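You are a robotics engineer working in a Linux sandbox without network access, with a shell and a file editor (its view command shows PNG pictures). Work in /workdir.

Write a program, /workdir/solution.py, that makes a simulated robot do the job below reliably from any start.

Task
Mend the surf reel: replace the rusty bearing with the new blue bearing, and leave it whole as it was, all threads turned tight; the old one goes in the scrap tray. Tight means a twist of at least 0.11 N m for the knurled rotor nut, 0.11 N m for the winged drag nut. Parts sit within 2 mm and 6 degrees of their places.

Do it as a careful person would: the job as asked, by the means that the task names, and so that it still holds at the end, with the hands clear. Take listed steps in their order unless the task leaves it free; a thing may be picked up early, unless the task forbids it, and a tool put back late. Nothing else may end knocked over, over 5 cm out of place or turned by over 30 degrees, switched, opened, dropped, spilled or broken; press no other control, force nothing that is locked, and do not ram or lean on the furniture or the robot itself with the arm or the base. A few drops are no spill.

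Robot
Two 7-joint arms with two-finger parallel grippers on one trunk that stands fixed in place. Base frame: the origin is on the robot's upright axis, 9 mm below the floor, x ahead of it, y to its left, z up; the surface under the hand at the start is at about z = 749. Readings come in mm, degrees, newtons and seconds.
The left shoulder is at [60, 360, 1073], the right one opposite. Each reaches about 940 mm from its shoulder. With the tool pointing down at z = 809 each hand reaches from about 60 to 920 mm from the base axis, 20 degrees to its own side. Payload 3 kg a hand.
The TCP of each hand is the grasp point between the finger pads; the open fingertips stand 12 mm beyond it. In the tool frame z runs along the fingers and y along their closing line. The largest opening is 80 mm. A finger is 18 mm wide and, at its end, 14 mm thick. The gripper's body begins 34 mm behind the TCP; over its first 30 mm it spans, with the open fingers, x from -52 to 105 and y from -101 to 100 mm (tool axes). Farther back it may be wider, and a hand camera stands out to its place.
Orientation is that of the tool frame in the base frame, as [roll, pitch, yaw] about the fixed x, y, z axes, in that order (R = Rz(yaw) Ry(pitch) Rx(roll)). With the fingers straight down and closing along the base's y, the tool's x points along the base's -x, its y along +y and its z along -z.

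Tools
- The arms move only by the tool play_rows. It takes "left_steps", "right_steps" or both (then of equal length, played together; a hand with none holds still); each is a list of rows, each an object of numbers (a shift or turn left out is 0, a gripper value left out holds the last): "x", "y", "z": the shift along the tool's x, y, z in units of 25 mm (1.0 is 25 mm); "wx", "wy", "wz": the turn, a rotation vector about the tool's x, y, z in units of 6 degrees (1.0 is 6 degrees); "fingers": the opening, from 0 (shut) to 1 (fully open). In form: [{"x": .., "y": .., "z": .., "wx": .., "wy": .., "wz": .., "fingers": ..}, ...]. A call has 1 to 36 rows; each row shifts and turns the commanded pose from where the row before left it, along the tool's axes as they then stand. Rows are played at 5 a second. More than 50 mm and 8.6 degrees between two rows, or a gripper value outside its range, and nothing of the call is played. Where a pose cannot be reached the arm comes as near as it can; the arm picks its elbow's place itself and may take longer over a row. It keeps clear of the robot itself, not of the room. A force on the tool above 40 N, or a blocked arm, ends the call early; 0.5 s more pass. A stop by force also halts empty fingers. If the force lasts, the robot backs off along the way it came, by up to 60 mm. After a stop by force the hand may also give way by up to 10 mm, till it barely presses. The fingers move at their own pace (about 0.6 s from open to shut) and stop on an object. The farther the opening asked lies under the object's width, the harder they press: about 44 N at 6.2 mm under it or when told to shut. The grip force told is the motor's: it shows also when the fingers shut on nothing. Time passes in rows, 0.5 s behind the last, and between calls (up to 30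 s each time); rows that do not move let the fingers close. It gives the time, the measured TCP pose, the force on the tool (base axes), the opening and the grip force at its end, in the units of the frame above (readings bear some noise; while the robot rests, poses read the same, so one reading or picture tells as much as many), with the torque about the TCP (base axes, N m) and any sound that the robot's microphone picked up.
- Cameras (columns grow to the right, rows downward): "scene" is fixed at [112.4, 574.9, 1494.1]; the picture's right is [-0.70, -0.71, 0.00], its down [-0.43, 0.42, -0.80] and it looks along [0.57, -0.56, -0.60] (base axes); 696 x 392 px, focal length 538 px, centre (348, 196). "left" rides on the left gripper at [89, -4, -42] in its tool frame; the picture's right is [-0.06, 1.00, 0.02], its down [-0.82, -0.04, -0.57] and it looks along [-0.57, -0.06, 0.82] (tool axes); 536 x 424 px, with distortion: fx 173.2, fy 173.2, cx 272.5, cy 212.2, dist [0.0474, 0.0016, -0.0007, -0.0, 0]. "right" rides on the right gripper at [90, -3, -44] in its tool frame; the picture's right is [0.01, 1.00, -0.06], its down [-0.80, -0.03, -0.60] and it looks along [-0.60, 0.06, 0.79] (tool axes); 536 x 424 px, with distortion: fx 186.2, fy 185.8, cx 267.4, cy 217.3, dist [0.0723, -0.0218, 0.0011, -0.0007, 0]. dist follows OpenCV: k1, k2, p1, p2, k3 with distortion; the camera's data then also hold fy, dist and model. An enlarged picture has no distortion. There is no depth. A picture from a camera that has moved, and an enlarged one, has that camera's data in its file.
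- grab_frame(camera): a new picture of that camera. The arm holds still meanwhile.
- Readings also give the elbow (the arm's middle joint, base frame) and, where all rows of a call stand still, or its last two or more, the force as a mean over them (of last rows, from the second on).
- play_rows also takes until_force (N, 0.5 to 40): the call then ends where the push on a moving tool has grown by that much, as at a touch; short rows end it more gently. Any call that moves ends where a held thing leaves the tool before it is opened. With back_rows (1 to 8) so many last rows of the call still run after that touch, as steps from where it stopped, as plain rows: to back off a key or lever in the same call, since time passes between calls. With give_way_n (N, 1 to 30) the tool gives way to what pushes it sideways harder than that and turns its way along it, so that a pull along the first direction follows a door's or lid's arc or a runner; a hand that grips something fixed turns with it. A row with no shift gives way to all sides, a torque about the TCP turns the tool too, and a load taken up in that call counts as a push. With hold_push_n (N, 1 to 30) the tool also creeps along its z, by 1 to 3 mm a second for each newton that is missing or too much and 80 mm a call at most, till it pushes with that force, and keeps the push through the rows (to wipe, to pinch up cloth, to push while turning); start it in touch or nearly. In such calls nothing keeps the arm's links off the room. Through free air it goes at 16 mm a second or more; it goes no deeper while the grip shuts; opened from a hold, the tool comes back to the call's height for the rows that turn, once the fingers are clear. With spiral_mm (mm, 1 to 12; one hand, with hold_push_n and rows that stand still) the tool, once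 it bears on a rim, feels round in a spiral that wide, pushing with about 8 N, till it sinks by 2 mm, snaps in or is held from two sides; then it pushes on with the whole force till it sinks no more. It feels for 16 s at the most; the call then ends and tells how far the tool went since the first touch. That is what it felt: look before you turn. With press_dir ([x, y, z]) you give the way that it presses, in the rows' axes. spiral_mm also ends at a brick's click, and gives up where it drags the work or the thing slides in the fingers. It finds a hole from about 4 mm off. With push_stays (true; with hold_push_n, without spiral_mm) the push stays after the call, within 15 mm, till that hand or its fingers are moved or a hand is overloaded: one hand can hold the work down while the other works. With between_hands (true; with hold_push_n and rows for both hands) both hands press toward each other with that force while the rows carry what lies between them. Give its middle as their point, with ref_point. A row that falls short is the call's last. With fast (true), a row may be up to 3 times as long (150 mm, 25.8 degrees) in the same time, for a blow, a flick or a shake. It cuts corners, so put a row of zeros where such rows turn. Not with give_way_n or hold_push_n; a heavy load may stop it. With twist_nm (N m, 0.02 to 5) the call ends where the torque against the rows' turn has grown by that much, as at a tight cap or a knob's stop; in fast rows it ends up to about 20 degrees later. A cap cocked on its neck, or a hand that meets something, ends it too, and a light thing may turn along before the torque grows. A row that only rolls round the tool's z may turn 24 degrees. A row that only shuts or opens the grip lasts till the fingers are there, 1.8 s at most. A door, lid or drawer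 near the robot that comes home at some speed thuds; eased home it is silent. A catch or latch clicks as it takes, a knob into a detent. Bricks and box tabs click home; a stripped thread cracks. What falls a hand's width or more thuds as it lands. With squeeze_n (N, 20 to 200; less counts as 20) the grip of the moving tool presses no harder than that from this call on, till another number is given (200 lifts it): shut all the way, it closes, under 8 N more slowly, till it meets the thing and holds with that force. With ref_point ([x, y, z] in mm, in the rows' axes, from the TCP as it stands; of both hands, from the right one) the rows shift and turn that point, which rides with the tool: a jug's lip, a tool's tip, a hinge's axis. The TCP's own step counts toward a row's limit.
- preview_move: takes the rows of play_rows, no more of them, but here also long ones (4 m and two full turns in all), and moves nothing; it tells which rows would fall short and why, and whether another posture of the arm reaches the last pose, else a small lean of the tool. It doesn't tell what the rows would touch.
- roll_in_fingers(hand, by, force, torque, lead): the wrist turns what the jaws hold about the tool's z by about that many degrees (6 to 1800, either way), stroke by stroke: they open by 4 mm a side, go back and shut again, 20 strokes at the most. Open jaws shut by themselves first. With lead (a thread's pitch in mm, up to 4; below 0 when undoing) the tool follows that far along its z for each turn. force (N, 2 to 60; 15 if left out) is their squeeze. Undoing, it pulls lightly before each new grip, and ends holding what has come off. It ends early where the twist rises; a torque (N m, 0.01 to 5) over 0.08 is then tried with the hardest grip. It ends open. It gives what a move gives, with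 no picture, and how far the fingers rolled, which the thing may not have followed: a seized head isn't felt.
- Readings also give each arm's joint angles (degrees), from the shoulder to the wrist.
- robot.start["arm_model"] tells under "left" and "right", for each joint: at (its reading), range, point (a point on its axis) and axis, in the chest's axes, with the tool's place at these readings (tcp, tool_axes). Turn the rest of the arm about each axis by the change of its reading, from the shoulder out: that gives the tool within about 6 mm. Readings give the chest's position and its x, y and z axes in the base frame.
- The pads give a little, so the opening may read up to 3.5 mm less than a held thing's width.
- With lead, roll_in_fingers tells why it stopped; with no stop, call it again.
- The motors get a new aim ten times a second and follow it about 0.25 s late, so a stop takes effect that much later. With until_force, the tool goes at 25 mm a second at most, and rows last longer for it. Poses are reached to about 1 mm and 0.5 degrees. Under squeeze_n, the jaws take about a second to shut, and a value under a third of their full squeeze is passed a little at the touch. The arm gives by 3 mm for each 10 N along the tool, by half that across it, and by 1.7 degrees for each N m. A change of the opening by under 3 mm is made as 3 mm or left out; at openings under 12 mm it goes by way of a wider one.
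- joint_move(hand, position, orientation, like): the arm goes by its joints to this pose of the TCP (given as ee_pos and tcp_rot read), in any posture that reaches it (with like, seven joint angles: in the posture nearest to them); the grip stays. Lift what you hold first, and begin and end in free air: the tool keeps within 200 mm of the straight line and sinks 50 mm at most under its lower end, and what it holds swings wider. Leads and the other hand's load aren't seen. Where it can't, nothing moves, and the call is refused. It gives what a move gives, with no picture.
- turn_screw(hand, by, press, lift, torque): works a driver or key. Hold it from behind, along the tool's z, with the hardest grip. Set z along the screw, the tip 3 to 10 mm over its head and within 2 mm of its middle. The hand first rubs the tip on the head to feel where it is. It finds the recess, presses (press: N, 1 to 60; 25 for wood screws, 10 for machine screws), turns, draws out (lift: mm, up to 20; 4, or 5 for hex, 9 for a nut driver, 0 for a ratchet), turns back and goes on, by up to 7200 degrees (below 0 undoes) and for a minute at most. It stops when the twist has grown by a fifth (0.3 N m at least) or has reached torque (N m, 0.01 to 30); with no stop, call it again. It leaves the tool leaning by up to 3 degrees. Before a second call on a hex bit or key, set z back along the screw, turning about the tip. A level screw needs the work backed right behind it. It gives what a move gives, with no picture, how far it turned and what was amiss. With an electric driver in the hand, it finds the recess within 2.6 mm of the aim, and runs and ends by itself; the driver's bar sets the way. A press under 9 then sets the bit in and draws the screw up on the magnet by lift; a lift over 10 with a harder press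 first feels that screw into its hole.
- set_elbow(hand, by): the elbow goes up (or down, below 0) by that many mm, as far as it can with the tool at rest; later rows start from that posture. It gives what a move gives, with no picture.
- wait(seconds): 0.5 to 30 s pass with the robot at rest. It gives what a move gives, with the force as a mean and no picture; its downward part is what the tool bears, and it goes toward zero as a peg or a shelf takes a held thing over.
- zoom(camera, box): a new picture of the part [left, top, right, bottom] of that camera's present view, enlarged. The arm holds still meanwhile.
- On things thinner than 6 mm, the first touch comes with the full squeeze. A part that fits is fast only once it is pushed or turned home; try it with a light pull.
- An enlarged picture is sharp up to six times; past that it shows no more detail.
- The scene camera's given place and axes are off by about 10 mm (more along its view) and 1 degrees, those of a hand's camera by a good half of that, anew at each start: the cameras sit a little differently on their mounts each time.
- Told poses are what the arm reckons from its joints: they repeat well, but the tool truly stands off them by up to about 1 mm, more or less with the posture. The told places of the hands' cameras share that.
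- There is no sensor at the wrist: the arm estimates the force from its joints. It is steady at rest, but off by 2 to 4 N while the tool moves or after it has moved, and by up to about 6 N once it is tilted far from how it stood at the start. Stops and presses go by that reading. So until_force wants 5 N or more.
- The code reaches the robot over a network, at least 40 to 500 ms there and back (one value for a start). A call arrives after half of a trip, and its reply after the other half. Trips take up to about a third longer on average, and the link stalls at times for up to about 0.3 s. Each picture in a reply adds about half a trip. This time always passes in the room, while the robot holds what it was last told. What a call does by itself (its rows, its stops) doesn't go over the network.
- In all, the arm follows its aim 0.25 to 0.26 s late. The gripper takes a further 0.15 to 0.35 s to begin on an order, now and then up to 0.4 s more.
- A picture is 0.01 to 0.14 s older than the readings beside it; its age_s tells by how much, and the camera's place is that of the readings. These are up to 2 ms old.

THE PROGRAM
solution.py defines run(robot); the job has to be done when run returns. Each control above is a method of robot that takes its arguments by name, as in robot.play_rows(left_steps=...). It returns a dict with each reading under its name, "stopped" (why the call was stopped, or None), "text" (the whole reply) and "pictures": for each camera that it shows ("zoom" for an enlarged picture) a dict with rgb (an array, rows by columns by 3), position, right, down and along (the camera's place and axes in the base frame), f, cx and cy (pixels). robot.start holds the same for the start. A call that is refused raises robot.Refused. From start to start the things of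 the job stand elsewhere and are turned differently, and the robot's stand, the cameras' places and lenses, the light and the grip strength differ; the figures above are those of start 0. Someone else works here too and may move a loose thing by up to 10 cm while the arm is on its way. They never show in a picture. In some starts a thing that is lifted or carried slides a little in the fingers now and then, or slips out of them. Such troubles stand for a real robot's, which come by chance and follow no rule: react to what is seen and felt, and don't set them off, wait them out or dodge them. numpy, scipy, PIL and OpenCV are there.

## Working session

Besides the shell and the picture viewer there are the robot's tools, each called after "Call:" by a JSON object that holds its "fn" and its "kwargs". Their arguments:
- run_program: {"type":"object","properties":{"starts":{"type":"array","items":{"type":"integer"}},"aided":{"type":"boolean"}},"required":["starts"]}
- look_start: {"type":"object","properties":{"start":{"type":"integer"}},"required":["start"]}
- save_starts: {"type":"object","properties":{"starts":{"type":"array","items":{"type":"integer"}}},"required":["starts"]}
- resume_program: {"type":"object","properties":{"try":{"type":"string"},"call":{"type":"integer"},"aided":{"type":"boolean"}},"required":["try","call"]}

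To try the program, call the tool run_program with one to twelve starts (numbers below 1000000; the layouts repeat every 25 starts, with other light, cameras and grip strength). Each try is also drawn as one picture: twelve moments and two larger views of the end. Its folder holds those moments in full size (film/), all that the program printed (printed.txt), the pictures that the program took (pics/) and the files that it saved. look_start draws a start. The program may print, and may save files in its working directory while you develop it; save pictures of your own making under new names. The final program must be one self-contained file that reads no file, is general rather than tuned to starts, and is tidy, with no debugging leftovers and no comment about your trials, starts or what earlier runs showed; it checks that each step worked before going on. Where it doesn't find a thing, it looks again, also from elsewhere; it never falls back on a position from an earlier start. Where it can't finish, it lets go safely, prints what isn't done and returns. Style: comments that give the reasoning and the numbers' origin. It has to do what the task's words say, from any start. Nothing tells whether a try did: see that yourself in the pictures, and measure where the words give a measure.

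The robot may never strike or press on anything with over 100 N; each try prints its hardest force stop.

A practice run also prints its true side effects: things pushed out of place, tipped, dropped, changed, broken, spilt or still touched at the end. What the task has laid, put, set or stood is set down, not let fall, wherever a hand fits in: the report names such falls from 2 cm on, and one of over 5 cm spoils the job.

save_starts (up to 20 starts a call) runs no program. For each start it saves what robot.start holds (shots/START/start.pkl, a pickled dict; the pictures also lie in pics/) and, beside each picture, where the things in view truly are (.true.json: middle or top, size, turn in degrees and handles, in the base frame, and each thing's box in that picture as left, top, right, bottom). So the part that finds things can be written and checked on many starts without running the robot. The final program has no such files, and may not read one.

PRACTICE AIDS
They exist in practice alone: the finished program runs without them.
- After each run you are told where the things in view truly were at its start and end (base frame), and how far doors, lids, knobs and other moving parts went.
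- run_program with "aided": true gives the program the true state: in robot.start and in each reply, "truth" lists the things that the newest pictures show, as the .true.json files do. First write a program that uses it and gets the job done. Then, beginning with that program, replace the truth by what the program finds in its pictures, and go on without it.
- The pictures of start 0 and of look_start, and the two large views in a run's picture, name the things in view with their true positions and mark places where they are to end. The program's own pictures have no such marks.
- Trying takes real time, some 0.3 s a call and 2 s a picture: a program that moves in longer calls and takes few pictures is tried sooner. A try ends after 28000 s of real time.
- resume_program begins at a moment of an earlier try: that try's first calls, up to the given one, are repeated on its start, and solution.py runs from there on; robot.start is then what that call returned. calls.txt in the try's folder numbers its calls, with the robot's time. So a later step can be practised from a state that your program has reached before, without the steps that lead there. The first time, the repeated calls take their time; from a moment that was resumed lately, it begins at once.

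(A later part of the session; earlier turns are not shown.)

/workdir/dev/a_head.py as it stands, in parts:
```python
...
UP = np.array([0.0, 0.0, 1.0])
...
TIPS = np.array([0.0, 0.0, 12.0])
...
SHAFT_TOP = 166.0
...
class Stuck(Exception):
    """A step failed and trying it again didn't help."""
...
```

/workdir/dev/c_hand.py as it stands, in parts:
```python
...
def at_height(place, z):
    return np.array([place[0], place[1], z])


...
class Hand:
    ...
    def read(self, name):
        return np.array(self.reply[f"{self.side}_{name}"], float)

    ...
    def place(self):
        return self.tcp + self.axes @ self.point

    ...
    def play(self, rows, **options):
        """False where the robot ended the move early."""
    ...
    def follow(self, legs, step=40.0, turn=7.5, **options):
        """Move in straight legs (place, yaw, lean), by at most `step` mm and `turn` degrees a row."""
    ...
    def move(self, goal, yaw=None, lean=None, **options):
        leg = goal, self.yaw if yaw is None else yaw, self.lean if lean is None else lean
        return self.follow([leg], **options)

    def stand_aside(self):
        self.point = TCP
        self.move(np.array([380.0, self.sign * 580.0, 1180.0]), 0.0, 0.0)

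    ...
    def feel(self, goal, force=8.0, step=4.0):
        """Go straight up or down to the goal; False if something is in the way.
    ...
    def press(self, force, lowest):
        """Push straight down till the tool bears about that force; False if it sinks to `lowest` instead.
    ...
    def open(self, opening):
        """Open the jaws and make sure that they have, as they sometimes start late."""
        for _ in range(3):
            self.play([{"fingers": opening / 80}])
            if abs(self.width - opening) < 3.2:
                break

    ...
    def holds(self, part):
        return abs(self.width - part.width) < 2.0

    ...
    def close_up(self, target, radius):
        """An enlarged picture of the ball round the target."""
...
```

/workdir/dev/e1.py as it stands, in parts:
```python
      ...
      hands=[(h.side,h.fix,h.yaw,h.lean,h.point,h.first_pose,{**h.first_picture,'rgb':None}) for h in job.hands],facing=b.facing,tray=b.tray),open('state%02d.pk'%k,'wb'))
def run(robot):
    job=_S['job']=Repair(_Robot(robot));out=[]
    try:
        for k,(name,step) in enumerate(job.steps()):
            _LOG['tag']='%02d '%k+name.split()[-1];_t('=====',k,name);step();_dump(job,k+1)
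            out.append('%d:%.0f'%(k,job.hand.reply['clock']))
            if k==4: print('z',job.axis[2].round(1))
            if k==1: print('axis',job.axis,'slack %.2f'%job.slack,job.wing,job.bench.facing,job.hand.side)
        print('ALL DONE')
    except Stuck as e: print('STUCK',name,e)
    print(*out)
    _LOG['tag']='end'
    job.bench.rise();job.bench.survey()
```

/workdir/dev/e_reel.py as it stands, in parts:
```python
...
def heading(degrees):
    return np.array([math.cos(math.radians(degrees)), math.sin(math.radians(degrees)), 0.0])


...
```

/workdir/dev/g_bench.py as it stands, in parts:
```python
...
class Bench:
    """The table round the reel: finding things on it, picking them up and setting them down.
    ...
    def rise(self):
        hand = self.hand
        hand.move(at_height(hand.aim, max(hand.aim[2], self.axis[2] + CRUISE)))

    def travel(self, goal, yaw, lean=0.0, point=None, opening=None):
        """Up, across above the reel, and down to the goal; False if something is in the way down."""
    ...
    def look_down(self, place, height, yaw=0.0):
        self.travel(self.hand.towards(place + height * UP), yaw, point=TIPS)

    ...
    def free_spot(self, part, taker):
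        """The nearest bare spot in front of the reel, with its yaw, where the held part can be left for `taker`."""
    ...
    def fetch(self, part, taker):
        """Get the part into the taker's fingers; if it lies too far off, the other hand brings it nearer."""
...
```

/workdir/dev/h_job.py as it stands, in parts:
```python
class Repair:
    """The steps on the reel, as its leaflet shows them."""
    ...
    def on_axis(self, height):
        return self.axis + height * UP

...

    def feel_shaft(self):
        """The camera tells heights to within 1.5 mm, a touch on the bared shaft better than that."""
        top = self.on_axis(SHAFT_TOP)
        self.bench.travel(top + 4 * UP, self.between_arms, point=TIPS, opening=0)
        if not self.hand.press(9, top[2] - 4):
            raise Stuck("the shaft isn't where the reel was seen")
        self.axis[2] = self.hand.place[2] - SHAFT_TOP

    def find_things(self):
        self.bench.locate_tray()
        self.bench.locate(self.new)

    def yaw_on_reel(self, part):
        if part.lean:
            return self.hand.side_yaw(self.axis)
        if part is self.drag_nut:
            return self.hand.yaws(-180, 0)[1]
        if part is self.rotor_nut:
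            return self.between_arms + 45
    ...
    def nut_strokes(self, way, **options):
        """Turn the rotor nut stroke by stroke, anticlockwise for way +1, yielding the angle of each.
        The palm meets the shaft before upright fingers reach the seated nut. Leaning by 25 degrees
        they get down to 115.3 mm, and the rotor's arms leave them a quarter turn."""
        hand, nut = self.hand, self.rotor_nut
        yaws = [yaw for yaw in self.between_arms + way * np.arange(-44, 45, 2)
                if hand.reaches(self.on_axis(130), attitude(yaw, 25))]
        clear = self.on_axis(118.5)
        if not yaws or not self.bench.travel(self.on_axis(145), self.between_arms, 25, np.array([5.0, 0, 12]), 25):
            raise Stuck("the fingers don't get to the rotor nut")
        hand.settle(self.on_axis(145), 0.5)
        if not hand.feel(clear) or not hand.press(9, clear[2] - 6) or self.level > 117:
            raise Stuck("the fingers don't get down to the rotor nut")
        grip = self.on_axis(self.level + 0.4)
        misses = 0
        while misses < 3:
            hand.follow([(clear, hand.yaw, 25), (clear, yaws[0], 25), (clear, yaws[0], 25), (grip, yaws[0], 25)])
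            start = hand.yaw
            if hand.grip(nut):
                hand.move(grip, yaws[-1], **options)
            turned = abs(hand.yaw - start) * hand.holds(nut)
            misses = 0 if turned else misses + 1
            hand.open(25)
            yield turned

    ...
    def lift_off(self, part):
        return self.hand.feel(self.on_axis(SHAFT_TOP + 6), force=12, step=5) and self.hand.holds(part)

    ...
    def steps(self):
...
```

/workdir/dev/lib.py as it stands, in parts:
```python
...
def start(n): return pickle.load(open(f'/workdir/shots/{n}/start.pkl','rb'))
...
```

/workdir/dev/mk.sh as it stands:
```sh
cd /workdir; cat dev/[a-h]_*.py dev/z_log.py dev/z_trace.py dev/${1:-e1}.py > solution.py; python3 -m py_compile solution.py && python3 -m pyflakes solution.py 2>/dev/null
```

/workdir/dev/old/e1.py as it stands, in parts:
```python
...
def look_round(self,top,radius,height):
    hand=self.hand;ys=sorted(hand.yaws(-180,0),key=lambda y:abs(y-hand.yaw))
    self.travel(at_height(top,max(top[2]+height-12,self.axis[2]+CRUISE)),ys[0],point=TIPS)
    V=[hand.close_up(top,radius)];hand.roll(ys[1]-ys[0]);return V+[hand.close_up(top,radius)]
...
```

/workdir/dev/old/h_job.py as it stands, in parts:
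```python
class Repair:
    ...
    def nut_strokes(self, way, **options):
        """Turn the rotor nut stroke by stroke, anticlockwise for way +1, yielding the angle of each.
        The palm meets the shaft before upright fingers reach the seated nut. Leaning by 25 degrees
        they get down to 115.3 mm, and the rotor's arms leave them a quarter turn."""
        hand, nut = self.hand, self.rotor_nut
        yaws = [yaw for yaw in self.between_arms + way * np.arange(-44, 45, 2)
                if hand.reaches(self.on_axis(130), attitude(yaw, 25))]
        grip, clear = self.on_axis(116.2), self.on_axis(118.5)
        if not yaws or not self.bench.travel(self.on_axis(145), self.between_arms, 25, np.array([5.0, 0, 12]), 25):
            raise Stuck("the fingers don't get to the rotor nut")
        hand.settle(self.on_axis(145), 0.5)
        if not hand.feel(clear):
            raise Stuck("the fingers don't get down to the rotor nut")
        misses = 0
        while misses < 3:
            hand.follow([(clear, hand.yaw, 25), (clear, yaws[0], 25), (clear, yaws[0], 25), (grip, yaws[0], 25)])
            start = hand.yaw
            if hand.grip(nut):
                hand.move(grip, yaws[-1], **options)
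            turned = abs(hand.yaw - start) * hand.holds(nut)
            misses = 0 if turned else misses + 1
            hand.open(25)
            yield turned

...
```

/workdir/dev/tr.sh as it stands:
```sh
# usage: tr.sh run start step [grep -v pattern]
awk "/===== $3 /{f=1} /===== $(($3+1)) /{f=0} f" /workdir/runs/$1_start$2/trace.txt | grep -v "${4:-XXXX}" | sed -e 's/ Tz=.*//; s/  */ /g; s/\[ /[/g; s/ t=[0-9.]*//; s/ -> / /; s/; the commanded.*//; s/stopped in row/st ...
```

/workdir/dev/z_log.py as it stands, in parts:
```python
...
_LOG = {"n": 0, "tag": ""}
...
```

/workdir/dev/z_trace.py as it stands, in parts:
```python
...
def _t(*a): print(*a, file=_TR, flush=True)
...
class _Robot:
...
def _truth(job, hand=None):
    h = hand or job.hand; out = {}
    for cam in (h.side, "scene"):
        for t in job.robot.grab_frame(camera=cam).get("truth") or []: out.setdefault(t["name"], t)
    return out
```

View /workdir/pics/m.png

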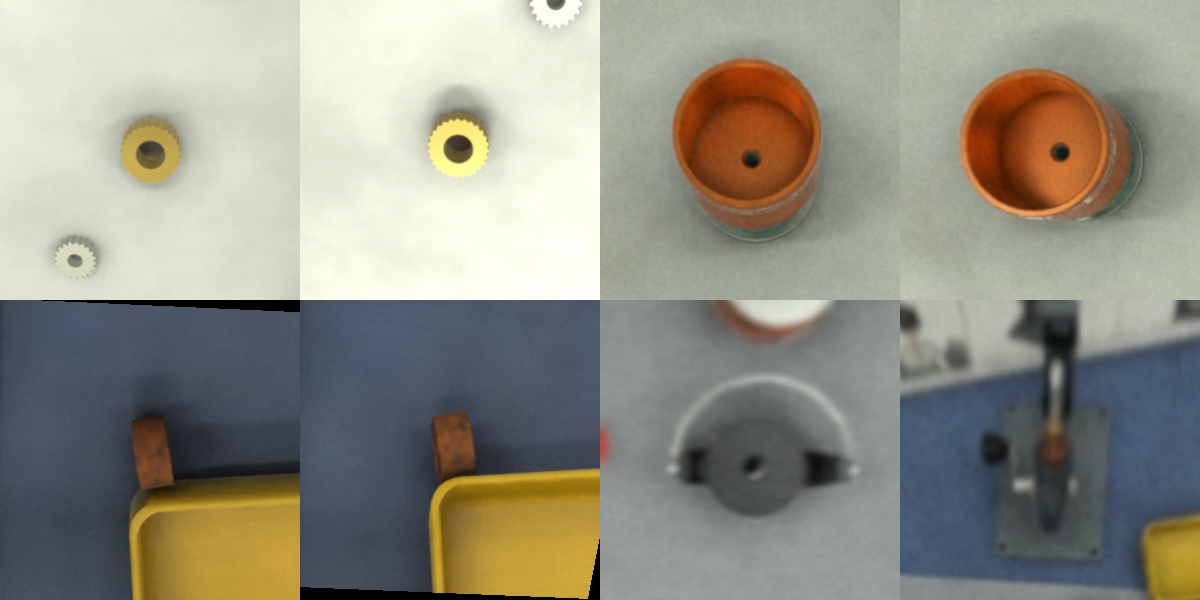

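```bash
cd /workdir && python3 - <<'EOF'
p='dev/h_job.py';s=open(p).read()
s=s.replace("        clear = self.on_axis(118.5)\n","        grip, clear = self.on_axis(116), self.on_axis(118.5)\n")
s=s.replace('''        if not hand.feel(clear) or not hand.press(9, clear[2] - 6) or self.level > 117:
            raise Stuck("the fingers don't get down to the rotor nut")
        grip = self.on_axis(self.level + 0.4)
''','''        if not hand.feel(clear):
            raise Stuck("the fingers don't get down to the rotor nut")
''')
a=s.index('    def feel_shaft');b=s.index('    def find_things')
s=s[:a]+'''    def feel_shaft(self):
        """The camera places the reel to a millimetre or so, touch does better: the shut fingers
        rest on the bared shaft, then they pinch it from two sides, which draws the hand onto it."""
        hand, top = self.hand, self.on_axis(SHAFT_TOP)
        self.bench.travel(top + 4 * UP, self.bench.facing, point=TIPS, opening=0)
        if not hand.press(9, top[2] - 4):
            raise Stuck("the shaft isn't where the reel was seen")
        self.axis[2] = hand.place[2] - SHAFT_TOP
        hand.move(top + 3 * UP)
        hand.open(16)
        for yaw in (self.bench.facing, self.between_arms):
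            hand.move(self.on_axis(SHAFT_TOP - 12), yaw)
            if hand.grip(replace(self.shim, width=6)):
                closing = heading(yaw + 90)
                self.axis += closing * (closing @ (hand.place - self.axis))
            hand.open(16)

'''+s[b:]
s=s.replace("        return self.hand.feel(self.on_axis(SHAFT_TOP + 6), force=12, step=5) and self.hand.holds(part)","        above = at_height(self.hand.place, self.axis[2] + SHAFT_TOP + 6)\n        return self.hand.feel(above, force=12, step=5) and self.hand.holds(part)")
open(p,'w').write(s)
p='dev/e1.py';s=open(p).read()
s=s.replace("print('z',job.axis[2].round(1))","print('felt',job.axis)")
open(p,'w').write(s)
open('dev/e3.py','w').write('''
def run(robot):
    job=_S['job']=Repair(_Robot(robot))
    rng=np.random.default_rng(int(abs(robot.start['left_ee_pos'][0])*100))
    NAMES={'drag nut':'winged drag nut','spool':'surf reel spool','shim':'red spool shim','clicker gear':'clicker gear','rotor nut':'knurled rotor nut','rotor':'surf reel rotor','retainer':'bearing retainer','rusty bearing':'rusty bearing','blue bearing':'blue bearing'}
    def drop(b,part,taker):
        h=b.hand;spot,yaw=b.free_spot(part,taker)
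        z=rng.uniform(70,170);lean=h.lean if h.lean<-5 or rng.random()<.35 else rng.uniform(15,48)
        h.follow([(at_height(h.aim,b.axis[2]+200),h.yaw,h.lean),(spot+220*UP,yaw,h.lean),(spot+220*UP,yaw,lean),(spot+z*UP,yaw,lean)])
        h.play([{'fingers':min(1,(h.width+8)/80)}]+[{}]*20)
        b.look_down(spot,350);t=_truth(job).get(NAMES[part.name])
        if t is None: print(part.name,'unseen');return True
        c=np.array(t['centre'],float);print(part.name,'z%.0f l%.0f'%(z,lean),'moved %.0f'%np.linalg.norm((c-spot)[:2]),'h%.0f'%(c[2]-b.axis[2]),'tilt',t.get('tilt'))
        if c[2]<600: return True
        part.place=at_height(c,b.axis[2]);_LOG['tag']='drop '+part.name
        patch=part.place+np.r_[rng.uniform(-75,75,2),0]
        b.look_down(patch,260);h.close_up(patch,110)
        b.look_round(c+np.r_[rng.uniform(-5,5,2),0],part.radius+25);_LOG['tag']='x'
        return True
    Bench.set_down=drop
    try:
        for k,(name,step) in enumerate(job.steps()[:11]):
            _t('=====',k,name);step()
            if k==1: a=job.axis.copy()
            if k==4: print('felt',job.axis-a)
        job.bench.fetch(job.new,job.hand);drop(job.bench,job.new,job.hand)
    except Stuck as e: print('STUCK',name,e)
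    _pk.dump(job.axis,open('axis.pk','wb'))
    job.bench.rise();job.hand.stand_aside()
''')
EOF
sh dev/mk.sh e3; grep -h "TRUTH.*-> \[ *-\?[0-9]\.[0-9]* *-\?[0-9]\.[0-9]* *1[6-9][0-9]" runs/054_start*/trace.txt | sed 's/.*None \([a-z ]*\).*->/\1/' | sort | awk '{$1=$1};1' | paste - - - | cut -c1-200
```

```text
bearing retainer [ 0. -0.4 173.3] -91.0 0	bearing retainer [ 0.2 0.7 173.3] -70.0 0	bearing retainer [ 0.3 0.4 173.6] -59.0 0
bearing retainer [ 0.3 1. 173.5] -68.0 0	bearing retainer [ 0.3 -0.2 174.1] -119.0 0	bearing retainer [ -0.5 -0.1 172.1] -97.0 3
bearing retainer [ -0.7 -0.7 173.2] -86.0 0	bearing retainer [ -0.9 -1.1 174.3] -57.0 0	bearing retainer [ -1.2 0.7 174.3] -60.0 0
blue bearing [ 0.2 1.7 173.3] -117.0 1	blue bearing [ 0.3 0.3 174.2] -16.0 0	blue bearing [ 0.3 -0.2 175.1] -5.0 0
blue bearing [ 0.3 -1. 174.5] -107.0 0	blue bearing [ 0.5 -0.1 174.1] -66.0 0	blue bearing [ 1. -0.4 175.3] 161.0 0
blue bearing [ 1.3 0.4 175.6] 42.0 0	blue bearing [ -0.2 0.7 174.3] 139.0 0	blue bearing [ -0.9 -0.1 174.3] -126.0 0
clicker gear [ 0.1 -0.1 171.3] -89.0 0	clicker gear [ 0.3 0.4 171.6] -89.0 0	clicker gear [ 1.5 -0.1 172.1] -94.0 0
clicker gear [ -0.2 1.7 171.3] -90.0 0	clicker gear [ -0.7 0.8 172.1] -88.0 0	clicker gear [ -0.8 0.7 170.3] -85.0 0
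clicker gear [ -0.8 -0.3 171.3] -86.0 0	clicker gear [ -1. 1.6 172.3] -109.0 0	knurled rotor nut [ 0.3 0.3 174.2] -11.0 1
knurled rotor nut [ 0.5 0.9 175.1] -11.0 0	knurled rotor nut [ 1. -0.4 175.3] -33.0 2	knurled rotor nut [ -0.7 0.4 175.6] 1.0 0
knurled rotor nut [ -0.7 0.8 176.1] -9.0 2	knurled rotor nut [ -0.8 0.7 174.3] 8.0 2	knurled rotor nut [ -1.2 -0.3 176.3] 3.0 1
knurled rotor nut [ -1.9 -1.1 175.3] 6.0 0	red spool shim [ 0.1 0.9 171.3] -40.0 0	red spool shim [ 0.3 0.8 171.1] 16.0 0
red spool shim [ 1.2 -0.3 171.3] 28.0 1	red spool shim [ 1.3 0.4 170.6] -44.0 0	red spool shim [ -0.2 1.7 171.3] -59.0 0
red spool shim [ -1. 1.6 171.3] -61.0 1	surf reel rotor [ 6.1 -1.1 197.3] -89.0 0	surf reel rotor [ 8. 1.6 196.3] -91.0 0
surf reel rotor [ 8.2 2.7 196.3] -85.0 1	surf reel rotor [ 8.3 0.3 197.2] -86.0 0	surf reel rotor [ 8.3 -0.2 197.1] -89.0 0
surf reel rotor [ 8.3 -0.6 196.6] -90.0 0	surf reel rotor [ 8.5 -1.1 196.1] -95.0 1	surf reel rotor [ 8.8 0.7 197.3] -89.0 0
surf reel rotor [ 9.3 0. 198.5] -83.0 0	surf reel spool [ 0. 0.6 193.3] -92.0 0	surf reel spool [ 0.1 -0.1 193.3] -89.0 0
surf reel spool [ 0.3 0.8 193.1] -103.0 0	surf reel spool [ 0.3 -0.6 193.6] -44.0 0	surf reel spool [ 0.5 -0.1 193.1] -95.0 0
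surf reel spool [ -0.2 1.7 193.3] -90.0 0	winged drag nut [ 0. 0.6 166.3] 164.0 0	winged drag nut [ 0. 1.6 178.3] -180.0 0
winged drag nut [ 0.1 -0.1 166.3] 166.0 0	winged drag nut [ 0.3 0.4 166.6] 172.0 0	winged drag nut [ 0.3 0.8 178.1] -180.0 0
winged drag nut [ 0.3 -0.2 166.1] 179.0 0	winged drag nut [ 0.3 -0.6 178.6] -180.0 0	winged drag nut [ -0.2 0.7 166.3] -16.0 0
winged drag nut [ -0.2 1.7 178.3] 0.0 0	winged drag nut [ -0.5 0.9 178.1] 180.0 0	winged drag nut [ -0.5 -0.1 166.1] 164.0 0
winged drag nut [ -0.5 -0.1 175.1] -180.0 0	winged drag nut [ -0.9 0.9 178.3] -180.0 0	
```

Call:
{"fn": "run_program", "kwargs": {"starts": [25,26,27,28,29,30,31,32,33,34,35,36], "aided": true}}

```text
start 25: the program ran to its end; ended at 842 s after 454 calls; force stops 0; side effects: surf rusty was dropped, not set down; picture: runs/055_start25/film.png
truly, at the start (base frame, mm): blue bearing middle [453.0, 65.0, 754.0], turned -21.0 degrees; surf reel rotor middle [607.0, 84.0, 861.0], turned -89.0 degrees; surf reel spool middle [599.0, 84.0, 881.0], turned -89.0 degrees; winged drag nut middle [599.0, 84.0, 915.0], turned -89.0 degrees; scrap tray top [666.0, -88.0, 753.0], turned -97.0 degrees; scrap tray middle [666.0, -88.0, 760.0], turned -97.0 degrees; surf reel leaflet middle [905.0, 20.0, 881.0], turned -78.0 degrees; gear cover middle [655.0, -363.0, 768.0], turned -112.0 degrees
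truly, at the end (base frame, mm): blue bearing middle [520.0, -56.0, 754.0], turned -66.0 degrees; bearing retainer middle [409.0, -5.0, 754.0], turned -108.0 degrees; surf reel rotor middle [573.0, -64.0, 772.0], turned -133.0 degrees; clicker gear middle [817.0, -151.0, 752.0], turned -125.0 degrees; red spool shim middle [383.0, 64.0, 751.0], turned 3.0 degrees; surf reel spool middle [438.0, 204.0, 773.0], turned -90.0 degrees; knurled rotor nut middle [357.0, 123.0, 755.0], turned 42.0 degrees; winged drag nut middle [475.0, 120.0, 758.0], turned 162.0 degrees; rusty bearing middle [478.0, 321.0, 754.0], turned -50.0 degrees; scrap tray top [666.0, -88.0, 753.0], turned -97.0 degrees; twin grip handle middle [428.0, -635.0, 764.0], turned -101.0 degrees; brass drive gear middle [428.0, -517.0, 754.0], turned -64.0 degrees; pinion gear middle [479.0, -505.0, 756.0], turned -137.0 degrees; wooden grip middle [516.0, 518.0, 761.0], turned -71.0 degrees
drag nut z77 l0 moved 6 h9 tilt 0
!! 225.0 x heard: thud
spool z162 l0 moved 1 h24 tilt 0
felt [-0.4  0.  -0.3]
!! 283.3 x heard: thud
shim z109 l0 moved 6 h2 tilt 0
!! 324.2 x heard: thud
clicker gear z120 l0 moved 3 h3 tilt 0
!! 601.4 x heard: thud
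rotor nut z147 l0 moved 2 h6 tilt 0
!! 651.2 x heard: thud
rotor z164 l22 moved 174 h23 tilt 72
!! 694.6 x heard: thud
retainer z153 l-35 moved 1 h5 tilt 0
!! 778.1 x heard: thud
rusty bearing z113 l-40 moved 17 h5 tilt 0
!! 823.7 x heard: thud
blue bearing z99 l19 moved 61 h5 tilt 0

start 26: the program ran to its end; ended at 833 s after 388 calls; force stops 0; side effects: none; picture: runs/055_start26/film.png
truly, at the start (base frame, mm): blue bearing middle [498.0, 0.0, 746.0], turned 30.0 degrees; surf reel rotor middle [630.0, 60.0, 852.0], turned -93.0 degrees; surf reel spool middle [621.0, 60.0, 873.0], turned -93.0 degrees; winged drag nut middle [621.0, 60.0, 907.0], turned 178.0 degrees; scrap tray top [599.0, -73.0, 744.0], turned -78.0 degrees; scrap tray middle [599.0, -73.0, 751.0], turned -78.0 degrees; red pawl middle [629.0, 322.0, 744.0], turned 52.0 degrees; gear cover middle [644.0, -410.0, 759.0], turned -160.0 degrees; pawl spring middle [669.0, 310.0, 744.0], turned 170.0 degrees; gear bridge middle [485.0, -416.0, 777.0], turned -69.0 degrees; red pawl middle [651.0, 398.0, 744.0], turned -54.0 degrees
truly, at the end (base frame, mm): blue bearing middle [498.0, 0.0, 746.0], turned 30.0 degrees; bearing retainer middle [412.0, 152.0, 745.0], turned -80.0 degrees; surf reel rotor middle [418.0, 148.0, 768.0], turned -106.0 degrees; clicker gear middle [511.0, 210.0, 743.0], turned 0.0 degrees; red spool shim middle [651.0, 210.0, 743.0], turned 179.0 degrees; surf reel spool middle [454.0, 73.0, 765.0], turned -87.0 degrees; knurled rotor nut middle [462.0, 209.0, 751.0], turned 44.0 degrees; winged drag nut middle [504.0, 113.0, 750.0], turned 166.0 degrees; rusty bearing middle [621.0, 60.0, 834.0], turned -93.0 degrees; scrap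 tray top [599.0, -73.0, 744.0], turned -78.0 degrees; brass drive gear middle [398.0, -544.0, 745.0], turned -80.0 degrees; twin grip handle middle [463.0, -639.0, 755.0], turned -54.0 degrees; pinion gear middle [479.0, -545.0, 748.0], turned -120.0 degrees
drag nut z95 l0 moved 4 h9 tilt 0
spool z78 l40 moved 26 h24 tilt 0
felt [ 0.2  0.  -0.4]
!! 318.0 x heard: thud
shim z158 l41 moved 139 h2 tilt 180
!! 365.9 x heard: thud
clicker gear z168 l0 moved 1 h2 tilt 0
!! 676.5 x heard: thud
rotor nut z86 l0 moved 15 h10 tilt 90
!! 745.5 x heard: thud
rotor z108 l27 moved 21 h27 tilt 0
STUCK take off the retainer the retainer won't come off

start 27: the program ran to its end; ended at 759 s after 381 calls; force stops 0; side effects: surf rusty was dropped, not set down; picture: runs/055_start27/film.png
truly, at the start (base frame, mm): blue bearing middle [625.0, -136.0, 742.0], turned 97.0 degrees; surf reel rotor middle [755.0, -117.0, 849.0], turned -91.0 degrees; surf reel spool middle [746.0, -116.0, 869.0], turned -91.0 degrees; winged drag nut middle [746.0, -116.0, 904.0], turned 61.0 degrees; scrap tray top [743.0, -273.0, 741.0], turned -87.0 degrees; red pawl middle [723.0, 106.0, 741.0], turned 62.0 degrees; bronze click wheel middle [674.0, 273.0, 740.0], turned -59.0 degrees; pawl spring middle [761.0, 146.0, 741.0], turned 160.0 degrees; red pawl middle [734.0, 272.0, 741.0], turned 16.0 degrees; pawl spring middle [789.0, 229.0, 741.0], turned -114.0 degrees; fly reel spool middle [868.0, 170.0, 757.0], turned -89.0 degrees
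truly, at the end (base frame, mm): 
!! 178.8  heard: thud
drag nut z147 l47 moved 134 h9 tilt 0
!! 222.8 x heard: thud
spool unseen
felt [-0.7  0.2 -0.4]
shim unseen
!! 302.4 x heard: thud
clicker gear unseen
!! 566.2 x heard: thud
rotor nut unseen
!! 604.3 x heard: thud
rotor unseen
!! 635.1 x heard: thud
retainer unseen
!! 711.8 x heard: thud
rusty bearing unseen
blue bearing unseen

start 28: the program ran to its end; ended at 852 s after 450 calls; force stops 0; side effects: surf rusty was dropped, not set down; picture: runs/055_start28/film.png
truly, at the start (base frame, mm): blue bearing middle [540.0, 142.0, 739.0], turned 134.0 degrees; surf reel rotor middle [661.0, 46.0, 845.0], turned -95.0 degrees; surf reel spool middle [652.0, 47.0, 866.0], turned -95.0 degrees; winged drag nut middle [652.0, 47.0, 901.0], turned -116.0 degrees; scrap tray top [618.0, -129.0, 737.0], turned -114.0 degrees; red pawl middle [627.0, 371.0, 737.0], turned -20.0 degrees; bronze click wheel middle [617.0, 416.0, 737.0], turned -115.0 degrees; red pawl middle [691.0, 356.0, 737.0], turned -2.0 degrees; pawl spring middle [709.0, 295.0, 737.0], turned 162.0 degrees; fly reel spool middle [810.0, 315.0, 753.0], turned -117.0 degrees; pawl spring middle [751.0, 436.0, 737.0], turned 145.0 degrees
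truly, at the end (base frame, mm): blue bearing middle [441.0, 243.0, 739.0], turned 179.0 degrees; bearing retainer middle [462.0, 177.0, 738.0], turned -92.0 degrees; surf reel rotor middle [513.0, -37.0, 758.0], turned -164.0 degrees; clicker gear middle [617.0, 45.0, 742.0], turned 179.0 degrees; red spool shim middle [460.0, 109.0, 736.0], turned 0.0 degrees; surf reel spool middle [616.0, -45.0, 758.0], turned -92.0 degrees; knurled rotor nut middle [578.0, 34.0, 740.0], turned 51.0 degrees; winged drag nut middle [540.0, 78.0, 743.0], turned 3.0 degrees; rusty bearing middle [531.0, 249.0, 739.0], turned -61.0 degrees; scrap tray top [617.0, -133.0, 737.0], turned -111.0 degrees
!! 159.2  heard: thud
drag nut z121 l0 moved 7 h9 tilt 0
!! 200.4 x heard: thud
spool z153 l33 moved 143 h24 tilt 180
felt [-0.9  0.3 -1.4]
shim z91 l0 moved 24 h3 tilt 0
!! 307.2 x heard: thud
clicker gear z169 l44 moved 135 h9 tilt 180
!! 591.0 x heard: thud
rotor nut z99 l20 moved 96 h7 tilt 0
!! 657.1 x heard: thud
rotor z156 l0 moved 77 h25 tilt 73
retainer z77 l-35 moved 1 h5 tilt 0
!! 785.5 x heard: thud
rusty bearing z109 l-40 moved 2 h6 tilt 0
!! 834.1 x heard: thud
blue bearing z128 l0 moved 22 h6 tilt 0

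start 29: the program ran to its end; ended at 912 s after 533 calls; force stops 0; side effects: surf rusty was dropped, not set down; picture: runs/055_start29/film.png
truly, at the start (base frame, mm): blue bearing middle [756.0, 271.0, 737.0], turned 171.0 degrees; surf reel rotor middle [778.0, 163.0, 844.0], turned -83.0 degrees; surf reel spool middle [770.0, 162.0, 864.0], turned -83.0 degrees; winged drag nut middle [770.0, 162.0, 898.0], turned -83.0 degrees; scrap tray top [699.0, -6.0, 736.0], turned -68.0 degrees; gear bridge middle [674.0, -318.0, 769.0], turned -17.0 degrees; scrap tray middle [699.0, -6.0, 743.0], turned -68.0 degrees; red pawl middle [724.0, 413.0, 736.0], turned 63.0 degrees; red pawl middle [670.0, 529.0, 736.0], turned 42.0 degrees
truly, at the end (base frame, mm): blue bearing middle [756.0, 268.0, 737.0], turned 171.0 degrees; bearing retainer middle [619.0, 308.0, 737.0], turned -72.0 degrees; surf reel rotor middle [776.0, 289.0, 755.0], turned -118.0 degrees; clicker gear middle [721.0, 112.0, 740.0], turned -90.0 degrees; red spool shim middle [499.0, 192.0, 734.0], turned 4.0 degrees; surf reel spool middle [601.0, 192.0, 756.0], turned -91.0 degrees; knurled rotor nut middle [680.0, 131.0, 738.0], turned 33.0 degrees; winged drag nut middle [702.0, 191.0, 741.0], turned -178.0 degrees; rusty bearing middle [603.0, 133.0, 737.0], turned -15.0 degrees; scrap tray top [699.0, -6.0, 736.0], turned -68.0 degrees
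drag nut z96 l19 moved 51 h8 tilt 0
!! 222.6 x heard: thud
spool z106 l32 moved 10 h23 tilt 0
felt [-0.1  0.6 -0.2]
!! 282.8 x heard: thud
shim z136 l0 moved 1 h1 tilt 0
!! 321.1 x heard: thud
clicker gear z170 l35 moved 201 h7 tilt 90
rotor nut z77 l18 moved 160 h5 tilt 0
!! 664.1 x heard: thud
rotor z142 l24 moved 156 h22 tilt 73
!! 708.0 x heard: thud
retainer z86 l-35 moved 6 h4 tilt 0
!! 792.4 x heard: thud
rusty bearing z166 l-40 moved 45 h4 tilt 180
STUCK take off the rusty bearing the blue bearing wasn't found

start 30: the program ran to its end; ended at 777 s after 393 calls; force stops 0; side effects: surf rusty was dropped, not set down; picture: runs/055_start30/film.png
truly, at the start (base frame, mm): blue bearing middle [551.0, 162.0, 747.0], turned 173.0 degrees; surf reel rotor middle [583.0, 43.0, 853.0], turned -89.0 degrees; surf reel spool middle [575.0, 43.0, 874.0], turned -89.0 degrees; winged drag nut middle [575.0, 43.0, 909.0], turned -164.0 degrees; scrap tray top [549.0, -163.0, 745.0], turned -105.0 degrees; scrap tray middle [549.0, -163.0, 752.0], turned -105.0 degrees; surf reel leaflet middle [847.0, 6.0, 874.0], turned -87.0 degrees; red pawl middle [503.0, 299.0, 745.0], turned 25.0 degrees
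truly, at the end (base frame, mm): 
drag nut z92 l39 moved 137 h16 tilt 0
!! 201.5 x heard: thud
spool z157 l16 moved 70 h29 tilt 93
felt [-0.2  0.1 -0.4]
!! 262.6 x heard: thud
shim z166 l34 moved 27 h3 tilt 180
!! 303.5 x heard: thud
clicker gear unseen
!! 571.1 x heard: thud
rotor nut unseen
!! 617.9 x heard: thud
rotor unseen
retainer unseen
rusty bearing unseen
!! 768.2 x heard: thud
blue bearing unseen

start 31: the program ran to its end; ended at 710 s after 399 calls; force stops 0; side effects: none; picture: runs/055_start31/film.png
truly, at the start (base frame, mm): blue bearing middle [640.0, 92.0, 745.0], turned 73.0 degrees; surf reel rotor middle [538.0, 3.0, 852.0], turned -92.0 degrees; surf reel spool middle [530.0, 4.0, 872.0], turned -92.0 degrees; winged drag nut middle [530.0, 4.0, 907.0], turned 86.0 degrees; scrap tray top [476.0, -134.0, 743.0], turned -118.0 degrees; pawl spring middle [554.0, 265.0, 744.0], turned -150.0 degrees; red pawl middle [487.0, 296.0, 744.0], turned -14.0 degrees; scrap tray middle [476.0, -134.0, 751.0], turned -118.0 degrees; pawl spring middle [555.0, 370.0, 744.0], turned 169.0 degrees; red pawl middle [479.0, 393.0, 744.0], turned -27.0 degrees; bronze click wheel middle [487.0, 436.0, 743.0], turned -97.0 degrees; fly reel spool middle [715.0, 381.0, 760.0], turned -88.0 degrees; wooden grip middle [471.0, 495.0, 752.0], turned -120.0 degrees; gear cover middle [577.0, -469.0, 759.0], turned -142.0 degrees
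truly, at the end (base frame, mm): blue bearing middle [640.0, 92.0, 745.0], turned 73.0 degrees; bearing retainer middle [383.0, 160.0, 745.0], turned -84.0 degrees; surf reel rotor middle [511.0, 154.0, 762.0], turned -93.0 degrees; clicker gear middle [283.0, 29.0, 747.0], turned 143.0 degrees; red spool shim middle [306.0, -8.0, 742.0], turned 123.0 degrees; surf reel spool middle [391.0, 58.0, 764.0], turned -88.0 degrees; knurled rotor nut middle [539.0, 113.0, 746.0], turned 136.0 degrees; winged drag nut middle [418.0, -25.0, 749.0], turned -149.0 degrees; rusty bearing middle [530.0, 4.0, 833.0], turned -92.0 degrees; scrap tray top [476.0, -134.0, 743.0], turned -118.0 degrees; brass drive gear middle [388.0, -600.0, 745.0], turned -76.0 degrees; pinion gear middle [452.0, -561.0, 747.0], turned -76.0 degrees; twin grip handle middle [349.0, -705.0, 755.0], turned -48.0 degrees; wooden grip middle [471.0, 495.0, 752.0], turned -120.0 degrees; red sealed bearing middle [484.0, -592.0, 745.0], turned -122.0 degrees; gear bridge middle [403.0, -471.0, 777.0], turned -96.0 degrees
!! 157.9  heard: thud
drag nut z116 l0 moved 21 h9 tilt 0
!! 194.9 x heard: thud
spool z120 l0 moved 57 h24 tilt 0
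felt [ 0.5 -0.2 -0.3]
!! 254.4 x heard: thud
shim z139 l40 moved 54 h2 tilt 0
!! 299.1 x heard: thud
clicker gear z111 l35 moved 26 h7 tilt 90
!! 583.2 x heard: thud
rotor nut z162 l29 moved 238 h6 tilt 180
!! 633.7 x heard: thud, thud
rotor z120 l25 moved 111 h22 tilt 73
STUCK take off the retainer the retainer won't come off

start 32: the program ran to its end; ended at 984 s after 455 calls; force stops 0; side effects: surf rusty was dropped, not set down; picture: runs/055_start32/film.png
truly, at the start (base frame, mm): blue bearing middle [615.0, -114.0, 745.0], turned 43.0 degrees; surf reel rotor middle [793.0, -79.0, 851.0], turned -85.0 degrees; surf reel spool middle [785.0, -80.0, 872.0], turned -85.0 degrees; winged drag nut middle [785.0, -80.0, 908.0], turned -112.0 degrees; scrap tray top [705.0, 85.0, 743.0], turned -166.0 degrees; red pawl middle [721.0, 208.0, 743.0], turned 2.0 degrees; scrap tray middle [705.0, 85.0, 750.0], turned -166.0 degrees; bronze click wheel middle [672.0, 314.0, 743.0], turned -89.0 degrees; red pawl middle [766.0, 209.0, 743.0], turned 77.0 degrees; wooden grip middle [683.0, 371.0, 752.0], turned -84.0 degrees; pawl spring middle [810.0, 185.0, 743.0], turned -155.0 degrees
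truly, at the end (base frame, mm): 
drag nut z94 l39 moved 136 h7 tilt 133
!! 223.4 x heard: thud
spool z113 l19 moved 198 h27 tilt 93
felt [-0.1 -0.1 -0.7]
!! 295.8 x heard: thud
shim z163 l0 moved 4 h2 tilt 0
!! 342.9 x heard: thud
clicker gear unseen
!! 703.6 x heard: thud
rotor nut unseen
!! 746.0 x heard: thud
rotor unseen
retainer unseen
!! 865.7 x heard: thud
rusty bearing unseen
!! 974.6 x heard: thud
blue bearing unseen

start 33: the program ran to its end; ended at 771 s after 399 calls; force stops 0; side effects: fly spring0 was pushed out of place; picture: runs/055_start33/film.png
truly, at the start (base frame, mm): blue bearing middle [670.0, 123.0, 746.0], turned -48.0 degrees; surf reel rotor middle [640.0, 13.0, 852.0], turned -89.0 degrees; surf reel spool middle [632.0, 13.0, 873.0], turned -89.0 degrees; winged drag nut middle [632.0, 13.0, 907.0], turned -89.0 degrees; scrap tray top [581.0, -152.0, 744.0], turned -83.0 degrees; red pawl middle [536.0, 300.0, 744.0], turned 27.0 degrees; scrap tray middle [581.0, -152.0, 751.0], turned -83.0 degrees; red pawl middle [575.0, 341.0, 744.0], turned 19.0 degrees; surf reel leaflet middle [872.0, -125.0, 873.0], turned -88.0 degrees; gear cover middle [692.0, -481.0, 759.0], turned -81.0 degrees
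truly, at the end (base frame, mm): 
drag nut z99 l20 moved 57 h12 tilt 11
!! 233.8 x heard: thud
spool z164 l33 moved 363 h28 tilt 93
felt [ 0.  -0.2 -0.2]
!! 296.5 x heard: thud
shim z101 l37 moved 43 h2 tilt 180
!! 341.9 x heard: thud
clicker gear unseen
rotor nut unseen
!! 653.3 x stopped in row 25 (left hand): the held thing left the tool; the comma
rotor unseen
STUCK take off the retainer the retainer won't come off

start 34: the program ran to its end; ended at 787 s after 392 calls; force stops 0; side effects: none; picture: runs/055_start34/film.png
truly, at the start (base frame, mm): blue bearing middle [695.0, 79.0, 745.0], turned 93.0 degrees; surf reel rotor middle [771.0, -83.0, 851.0], turned -90.0 degrees; surf reel spool middle [762.0, -83.0, 872.0], turned -90.0 degrees; winged drag nut middle [762.0, -83.0, 907.0], turned 22.0 degrees; scrap tray top [767.0, -237.0, 743.0], turned -123.0 degrees; red pawl middle [705.0, 236.0, 743.0], turned 81.0 degrees; red pawl middle [714.0, 284.0, 743.0], turned 3.0 degrees; wooden grip middle [691.0, 356.0, 752.0], turned -104.0 degrees; bronze click wheel middle [790.0, 289.0, 743.0], turned -54.0 degrees; pawl spring middle [815.0, 155.0, 743.0], turned -169.0 degrees; scrap tray middle [767.0, -237.0, 750.0], turned -123.0 degrees; pawl spring middle [824.0, 326.0, 743.0], turned -158.0 degrees
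truly, at the end (base frame, mm): blue bearing middle [695.0, 79.0, 745.0], turned 93.0 degrees; bearing retainer middle [574.0, -114.0, 744.0], turned -80.0 degrees; surf reel rotor middle [635.0, -99.0, 762.0], turned -99.0 degrees; clicker gear middle [681.0, -92.0, 742.0], turned 26.0 degrees; red spool shim middle [639.0, -153.0, 742.0], turned 178.0 degrees; surf reel spool middle [696.0, -52.0, 768.0], turned 29.0 degrees; knurled rotor nut middle [684.0, -108.0, 749.0], turned -64.0 degrees; winged drag nut middle [700.0, -133.0, 748.0], turned -27.0 degrees; rusty bearing middle [763.0, -83.0, 833.0], turned -90.0 degrees; scrap tray top [767.0, -237.0, 743.0], turned -123.0 degrees
!! 172.1  heard: thud
drag nut z135 l15 moved 22 h8 tilt 180
spool z80 l28 moved 142 h27 tilt 171
felt [-0.1 -0.2 -1. ]
!! 286.7 x heard: thud
shim z164 l36 moved 36 h2 tilt 0
!! 331.7 x heard: thud
clicker gear z121 l29 moved 56 h7 tilt 90
!! 636.6 x heard: thud
rotor nut z129 l47 moved 71 h9 tilt 162
!! 703.6 x heard: thud
rotor z93 l19 moved 53 h22 tilt 73
STUCK take off the retainer the retainer won't come off

start 35: the program ran to its end; ended at 770 s after 376 calls; force stops 0; side effects: surf rusty was dropped, not set down; picture: runs/055_start35/film.png
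truly, at the start (base frame, mm): blue bearing middle [420.0, 100.0, 739.0], turned 65.0 degrees; surf reel rotor middle [550.0, 55.0, 846.0], turned -93.0 degrees; surf reel spool middle [542.0, 55.0, 866.0], turned -93.0 degrees; winged drag nut middle [542.0, 55.0, 901.0], turned -9.0 degrees; scrap tray top [491.0, -93.0, 738.0], turned -81.0 degrees; red pawl middle [535.0, 322.0, 738.0], turned 68.0 degrees
truly, at the end (base frame, mm): 
drag nut unseen
!! 201.5  heard: thud
spool unseen
felt [ 0.2 -0.5 -0.2]
!! 252.5  heard: thud
shim unseen
!! 280.7  heard: thud
clicker gear unseen
!! 568.2  heard: thud
rotor nut unseen
!! 607.6  heard: thud
rotor unseen
!! 642.0  heard: thud
retainer unseen
!! 723.8  heard: thud
rusty bearing unseen
!! 763.5  heard: thud
blue bearing unseen

start 36: the program ran to its end; ended at 822 s after 413 calls; force stops 0; side effects: surf rusty was dropped, not set down; picture: runs/055_start36/film.png
truly, at the start (base frame, mm): blue bearing middle [662.0, 402.0, 752.0], turned -20.0 degrees; surf reel rotor middle [794.0, 155.0, 859.0], turned -86.0 degrees; surf reel spool middle [786.0, 154.0, 879.0], turned -86.0 degrees; winged drag nut middle [786.0, 154.0, 915.0], turned 108.0 degrees; scrap tray top [582.0, 244.0, 751.0], turned 108.0 degrees
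truly, at the end (base frame, mm): 
!! 164.7  heard: thud
drag nut z119 l0 moved 6 h9 tilt 0
!! 207.6 x heard: thud
spool z131 l32 moved 58 h29 tilt 93
felt [0.3 0.5 0.2]
!! 273.6 x heard: thud
shim z107 l0 moved 2 h2 tilt 0
!! 316.4 x heard: thud
clicker gear z109 l0 moved 8 h8 tilt 90
!! 609.2 x heard: thud
rotor nut unseen
!! 648.9 x heard: thud
rotor unseen
!! 683.8 x heard: thud
retainer unseen
!! 769.1 x heard: thud
rusty bearing unseen
!! 814.7 x heard: thud
blue bearing unseen
```

```bash
cd /workdir && for r in 055_start{25,26,27,28,29,30,31,32,33,34,35,36} 054_start{0,1,2,3,4,5,6,7,8,9,10,11}; do echo -n "$r: "; sh dev/tr.sh ${r%_*} ${r#*start} 8 "feel\|settle" | awk '/grip rotor/{f=1} f' | grep -v pick | head -4 | grep -v "travel\|heard\|TRUTH" | sed 's/#[0-9]* [lr]//; s/ y=.* w=/ w=/; s/move [-0-9. ]*//; s/(.*//; s/grip rotor 200 True//' | tr '\n' ' ' | cut -c1-190; echo; done; sh dev/tr.sh 055 33 8 "feel\|settle\|move True" | tail -12
```

```text
055_start25:    at=[0.1 0.3 84.2] w=7.2 F=[1.9 -0.4 2.2]  True  at=[0.4 0.6 172.5] w=7.2 F=[2.2 0.3 -0.9] 

055_start26:    at=[-0.1 0.3 84.6] w=7.1 F=[-0.3 1.2 4.1]  | stop 3   False  at=[-0.4 0.2 85. ] w=7.1 F=[0.6 -0.7 2.7]  True  at=[-0.1 1.1 83.7] w=7.1 F=[-1.9 2.5 7.1] 

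055_start27:    at=[0.5 0.1 83.8] w=7.2 F=[0.8 0.4 1.2]  True  at=[0.5 -0.2 171.4] w=7.2 F=[0.3 1. -1.6] 

055_start28:    at=[0.4 0.4 84.6] w=7.1 F=[1.3 2.7 -0.5]  | stop 3   False  at=[-0.7 -0.2 85.4] w=7.1 F=[0.5 1.1 -0.1]  True  at=[0.1 0.2 83.4] w=7.1 F=[0.1 0.3 2.2] 

055_start29:    at=[0.3 0.3 84.1] w=7.2 F=[0.5 1. 0.3]  True  at=[-0.2 0.1 172.1] w=7.2 F=[0.5 -0.5 0.1] 

055_start30:    at=[-0.1 0.5 84.5] w=7.3 F=[-0.1 1.3 2.5]  | stop 3   False  at=[0.1 0.1 85. ] w=7.3 F=[-2.6 0.3 1.9]  True  at=[-0.2 1.3 83.6] w=7.3 F=[-2.6 -0.1 4.4] 

055_start31:    at=[0.2 0.7 83.9] w=7.2 F=[-0.6 1.7 -0.5]  True  at=[-0.1 1. 172.2] w=7.2 F=[-0.8 -0.9 -1.8] 

055_start32:    at=[0.3 -0.1 84.3] w=7.1 F=[-0.4 1. -0.4]  True  at=[-0.5 -0.5 171.7] w=7.1 F=[-0.1 -0.5 -1.8] 

055_start33:    at=[-0.1 0.8 84.7] w=7.1 F=[0.5 1.7 0.5]  | stop 3   False  at=[0.3 -0.4 85.9] w=7.1 F=[0.1 1.9 -0.9]  True  at=[-0. 0.7 84.2] w=7.1 F=[1.2 0.9 1.3] 

055_start34:    at=[-0.4 -0.7 84.4] w=7.3 F=[0.1 -3.8 1.1]  | stop 3   False  at=[-0.1 0.8 85.1] w=7.3 F=[0.3 -1.7 0.4]  True  at=[-0.4 -0.4 84.2] w=7.3 F=[1.3 1.8 2.7] 

055_start35:    at=[-0.4 0.4 83.9] w=7.2 F=[-1.1 -0.9 2. ]  True  at=[0.1 0.8 171.4] w=7.3 F=[-2.1 -0.6 2. ]  | left hand out of reach, approached as far as the arm can: row 15  

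055_start36:    at=[-0.4 0.5 84.4] w=7.3 F=[0.1 0.5 0. ]  True  at=[0. 0.6 172.7] w=7.3 F=[0.4 -0.9 -3.8] 

054_start0:    at=[-0. 0.4 84.1] w=7.0 F=[-0.8 1.2 1.9]  True  at=[-0.2 0.4 172.1] w=7.0 F=[-0.1 -1.9 0.4]  True  at=[-200.1 140. 12.8] w=7.0 F=[-0.1 1.6 2.4] 

054_start1:    at=[0.2 0.5 84. ] w=7.4 F=[0.1 -0.2 0. ]  True  at=[-0.3 -0.2 171.9] w=7.4 F=[1.2 -0.6 -2.2]  True  at=[-210.2 99.3 10.7] w=7.4 F=[0.4 -0.5 -0.1] 

054_start2:    at=[0.2 -0.1 84.2] w=7.0 F=[0. 0.2 0.8]  True  at=[0.1 -0.4 173.1] w=7.0 F=[0.8 0.1 -0.3]  True  at=[-189.7 79.4 11.6] w=7.0 F=[0.5 -0.2 0.3] 

054_start3:    at=[-0.6 0.9 83.6] w=7.3 F=[0.4 1.7 3.1]  True  at=[-0.6 0.7 172. ] w=7.3 F=[1.4 -0.5 0.1]  True  at=[-230.3 -29.4 11.6] w=7.3 F=[1.3 0.2 0.5] 

054_start4:    at=[0.4 -0.4 84.4] w=7.2 F=[0.3 0.8 -1.2]  True  at=[-0. -0.5 172.1] w=7.2 F=[0.4 -0.2 -2. ]  True  at=[-249.6 49.7 11.3] w=7.2 F=[-0.4 -0.8 -1.6] 

054_start5:    at=[0.1 1.4 84.4] w=7.3 F=[1.5 1.5 1.1]  | stop 3   False  at=[-0.7 0.9 84.9] w=7.3 F=[0.8 1.2 -1. ]  True  at=[-0.1 0.7 84.7] w=7.3 F=[-2.1 3.7 1.3] 

054_start6:    at=[-0.1 0.3 84.1] w=7.0 F=[-1.1 -2. 0.7]  True  at=[-0.2 -0.3 171.9] w=7.3 F=[-0.1 -0.1 -1.5]  True  at=[-171.5 -188.1 11.5] w=7.3 F=[-0.7 -0.3 -0.5] 

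054_start7:    at=[0.1 -0.2 84.1] w=7.2 F=[1.1 -0.2 3.1]  True  at=[0.1 -0.3 172.4] w=7.2 F=[-0.5 0.6 0.4]  True  at=[-240.2 -9.8 12.7] w=7.2 F=[-0.4 0.2 -0.7] 

054_start8:    at=[-0.4 -0.1 84.2] w=7.2 F=[1. -0.1 1.1]  True  at=[-0.7 -0.1 171.9] w=7.2 F=[0.4 -2.6 1.3]  True  at=[-150.1 180. 12.2] w=7.0 F=[1. -0.9 0.4] 

054_start9:    at=[0.4 -0.2 84.5] w=7.2 F=[0.7 -2.3 1.2]  True  at=[0.1 0.1 172.7] w=7.2 F=[-0.6 -0.3 -1.6]  True  at=[-249.3 -70.3 12.1] w=7.2 F=[0.1 -0.4 0.7] 

054_start10:    at=[0.5 1.2 84.1] w=7.2 F=[0. 7.7 5.4]  | stop 4   False  at=[-0.9 0.6 85.2] w=7.2 F=[1.2 3.7 -0.7]  True  at=[-0.4 0.2 85.1] w=7.2 F=[-3.3 7.4 3.8] 

054_start11:    at=[0.1 -0.1 84. ] w=7.2 F=[1.4 1.6 -0.6]  True  at=[-0.5 -0. 173. ] w=7.2 F=[1.1 0.4 -2.1]  True  at=[-180.3 -149.6 11.8] w=7.2 F=[1.1 0.4 -1.7] 

 grip rotor 20 True #351 l at=[0.4 0.4 83.9] y=-14 l=0 w=7.4 F=[0.7 -0.2 0.7]
 pick rotor -14.0 20 True #351 l at=[0.1 0.5 84. ] y=-14 l=0 w=7.4 F=[0.7 -0.2 0.7]
 move 1.0 True #352 l at=[0.1 0.4 84.1] y=1 l=0 w=7.4 F=[1.4 2.5 0. ]
 travel 0 True #354 l at=[-0.2 0.2 268.5] y=0 l=0 w=16.4 F=[0.4 1.2 -1.1]
 roll -180 True #357 l at=[-0.6 -0.3 267.5] y=-180 l=0 w=16.4 F=[0.4 0.2 -1.7]
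 move 1.0 0.0 True #362 l at=[0.4 -0.1 98.3] y=1 l=0 w=16.4 F=[0.1 -0.2 0.5]
 travel 1.0 0.0 16 True #362 l at=[0.4 -0.1 98.3] y=1 l=0 w=16.4 F=[0.1 -0.2 0.5]
 move 1.0 0.0 True #363 l at=[-0.5 0.1 84. ] y=1 l=0 w=16.1 F=[-0.5 4. 0.7]
 grip rotor 200 True #364 l at=[-0.3 -0.1 84. ] y=1 l=0 w=7.1 F=[0.9 1.3 -0.6]
 pick rotor 1.0 True #364 l at=[0. -0.1 84. ] y=1 l=0 w=7.1 F=[0.9 1.3 -0.6]
 move 1.0 0.0 True #365 l at=[0.1 0.2 171.8] y=1 l=0 w=7.1 F=[-0.6 1.6 -2.4]
 travel 0.0 True #368 l at=[-150.2 20.2 349.7] y=0 l=0 w=15.2 F=[0.6 1.8 0.4]
```

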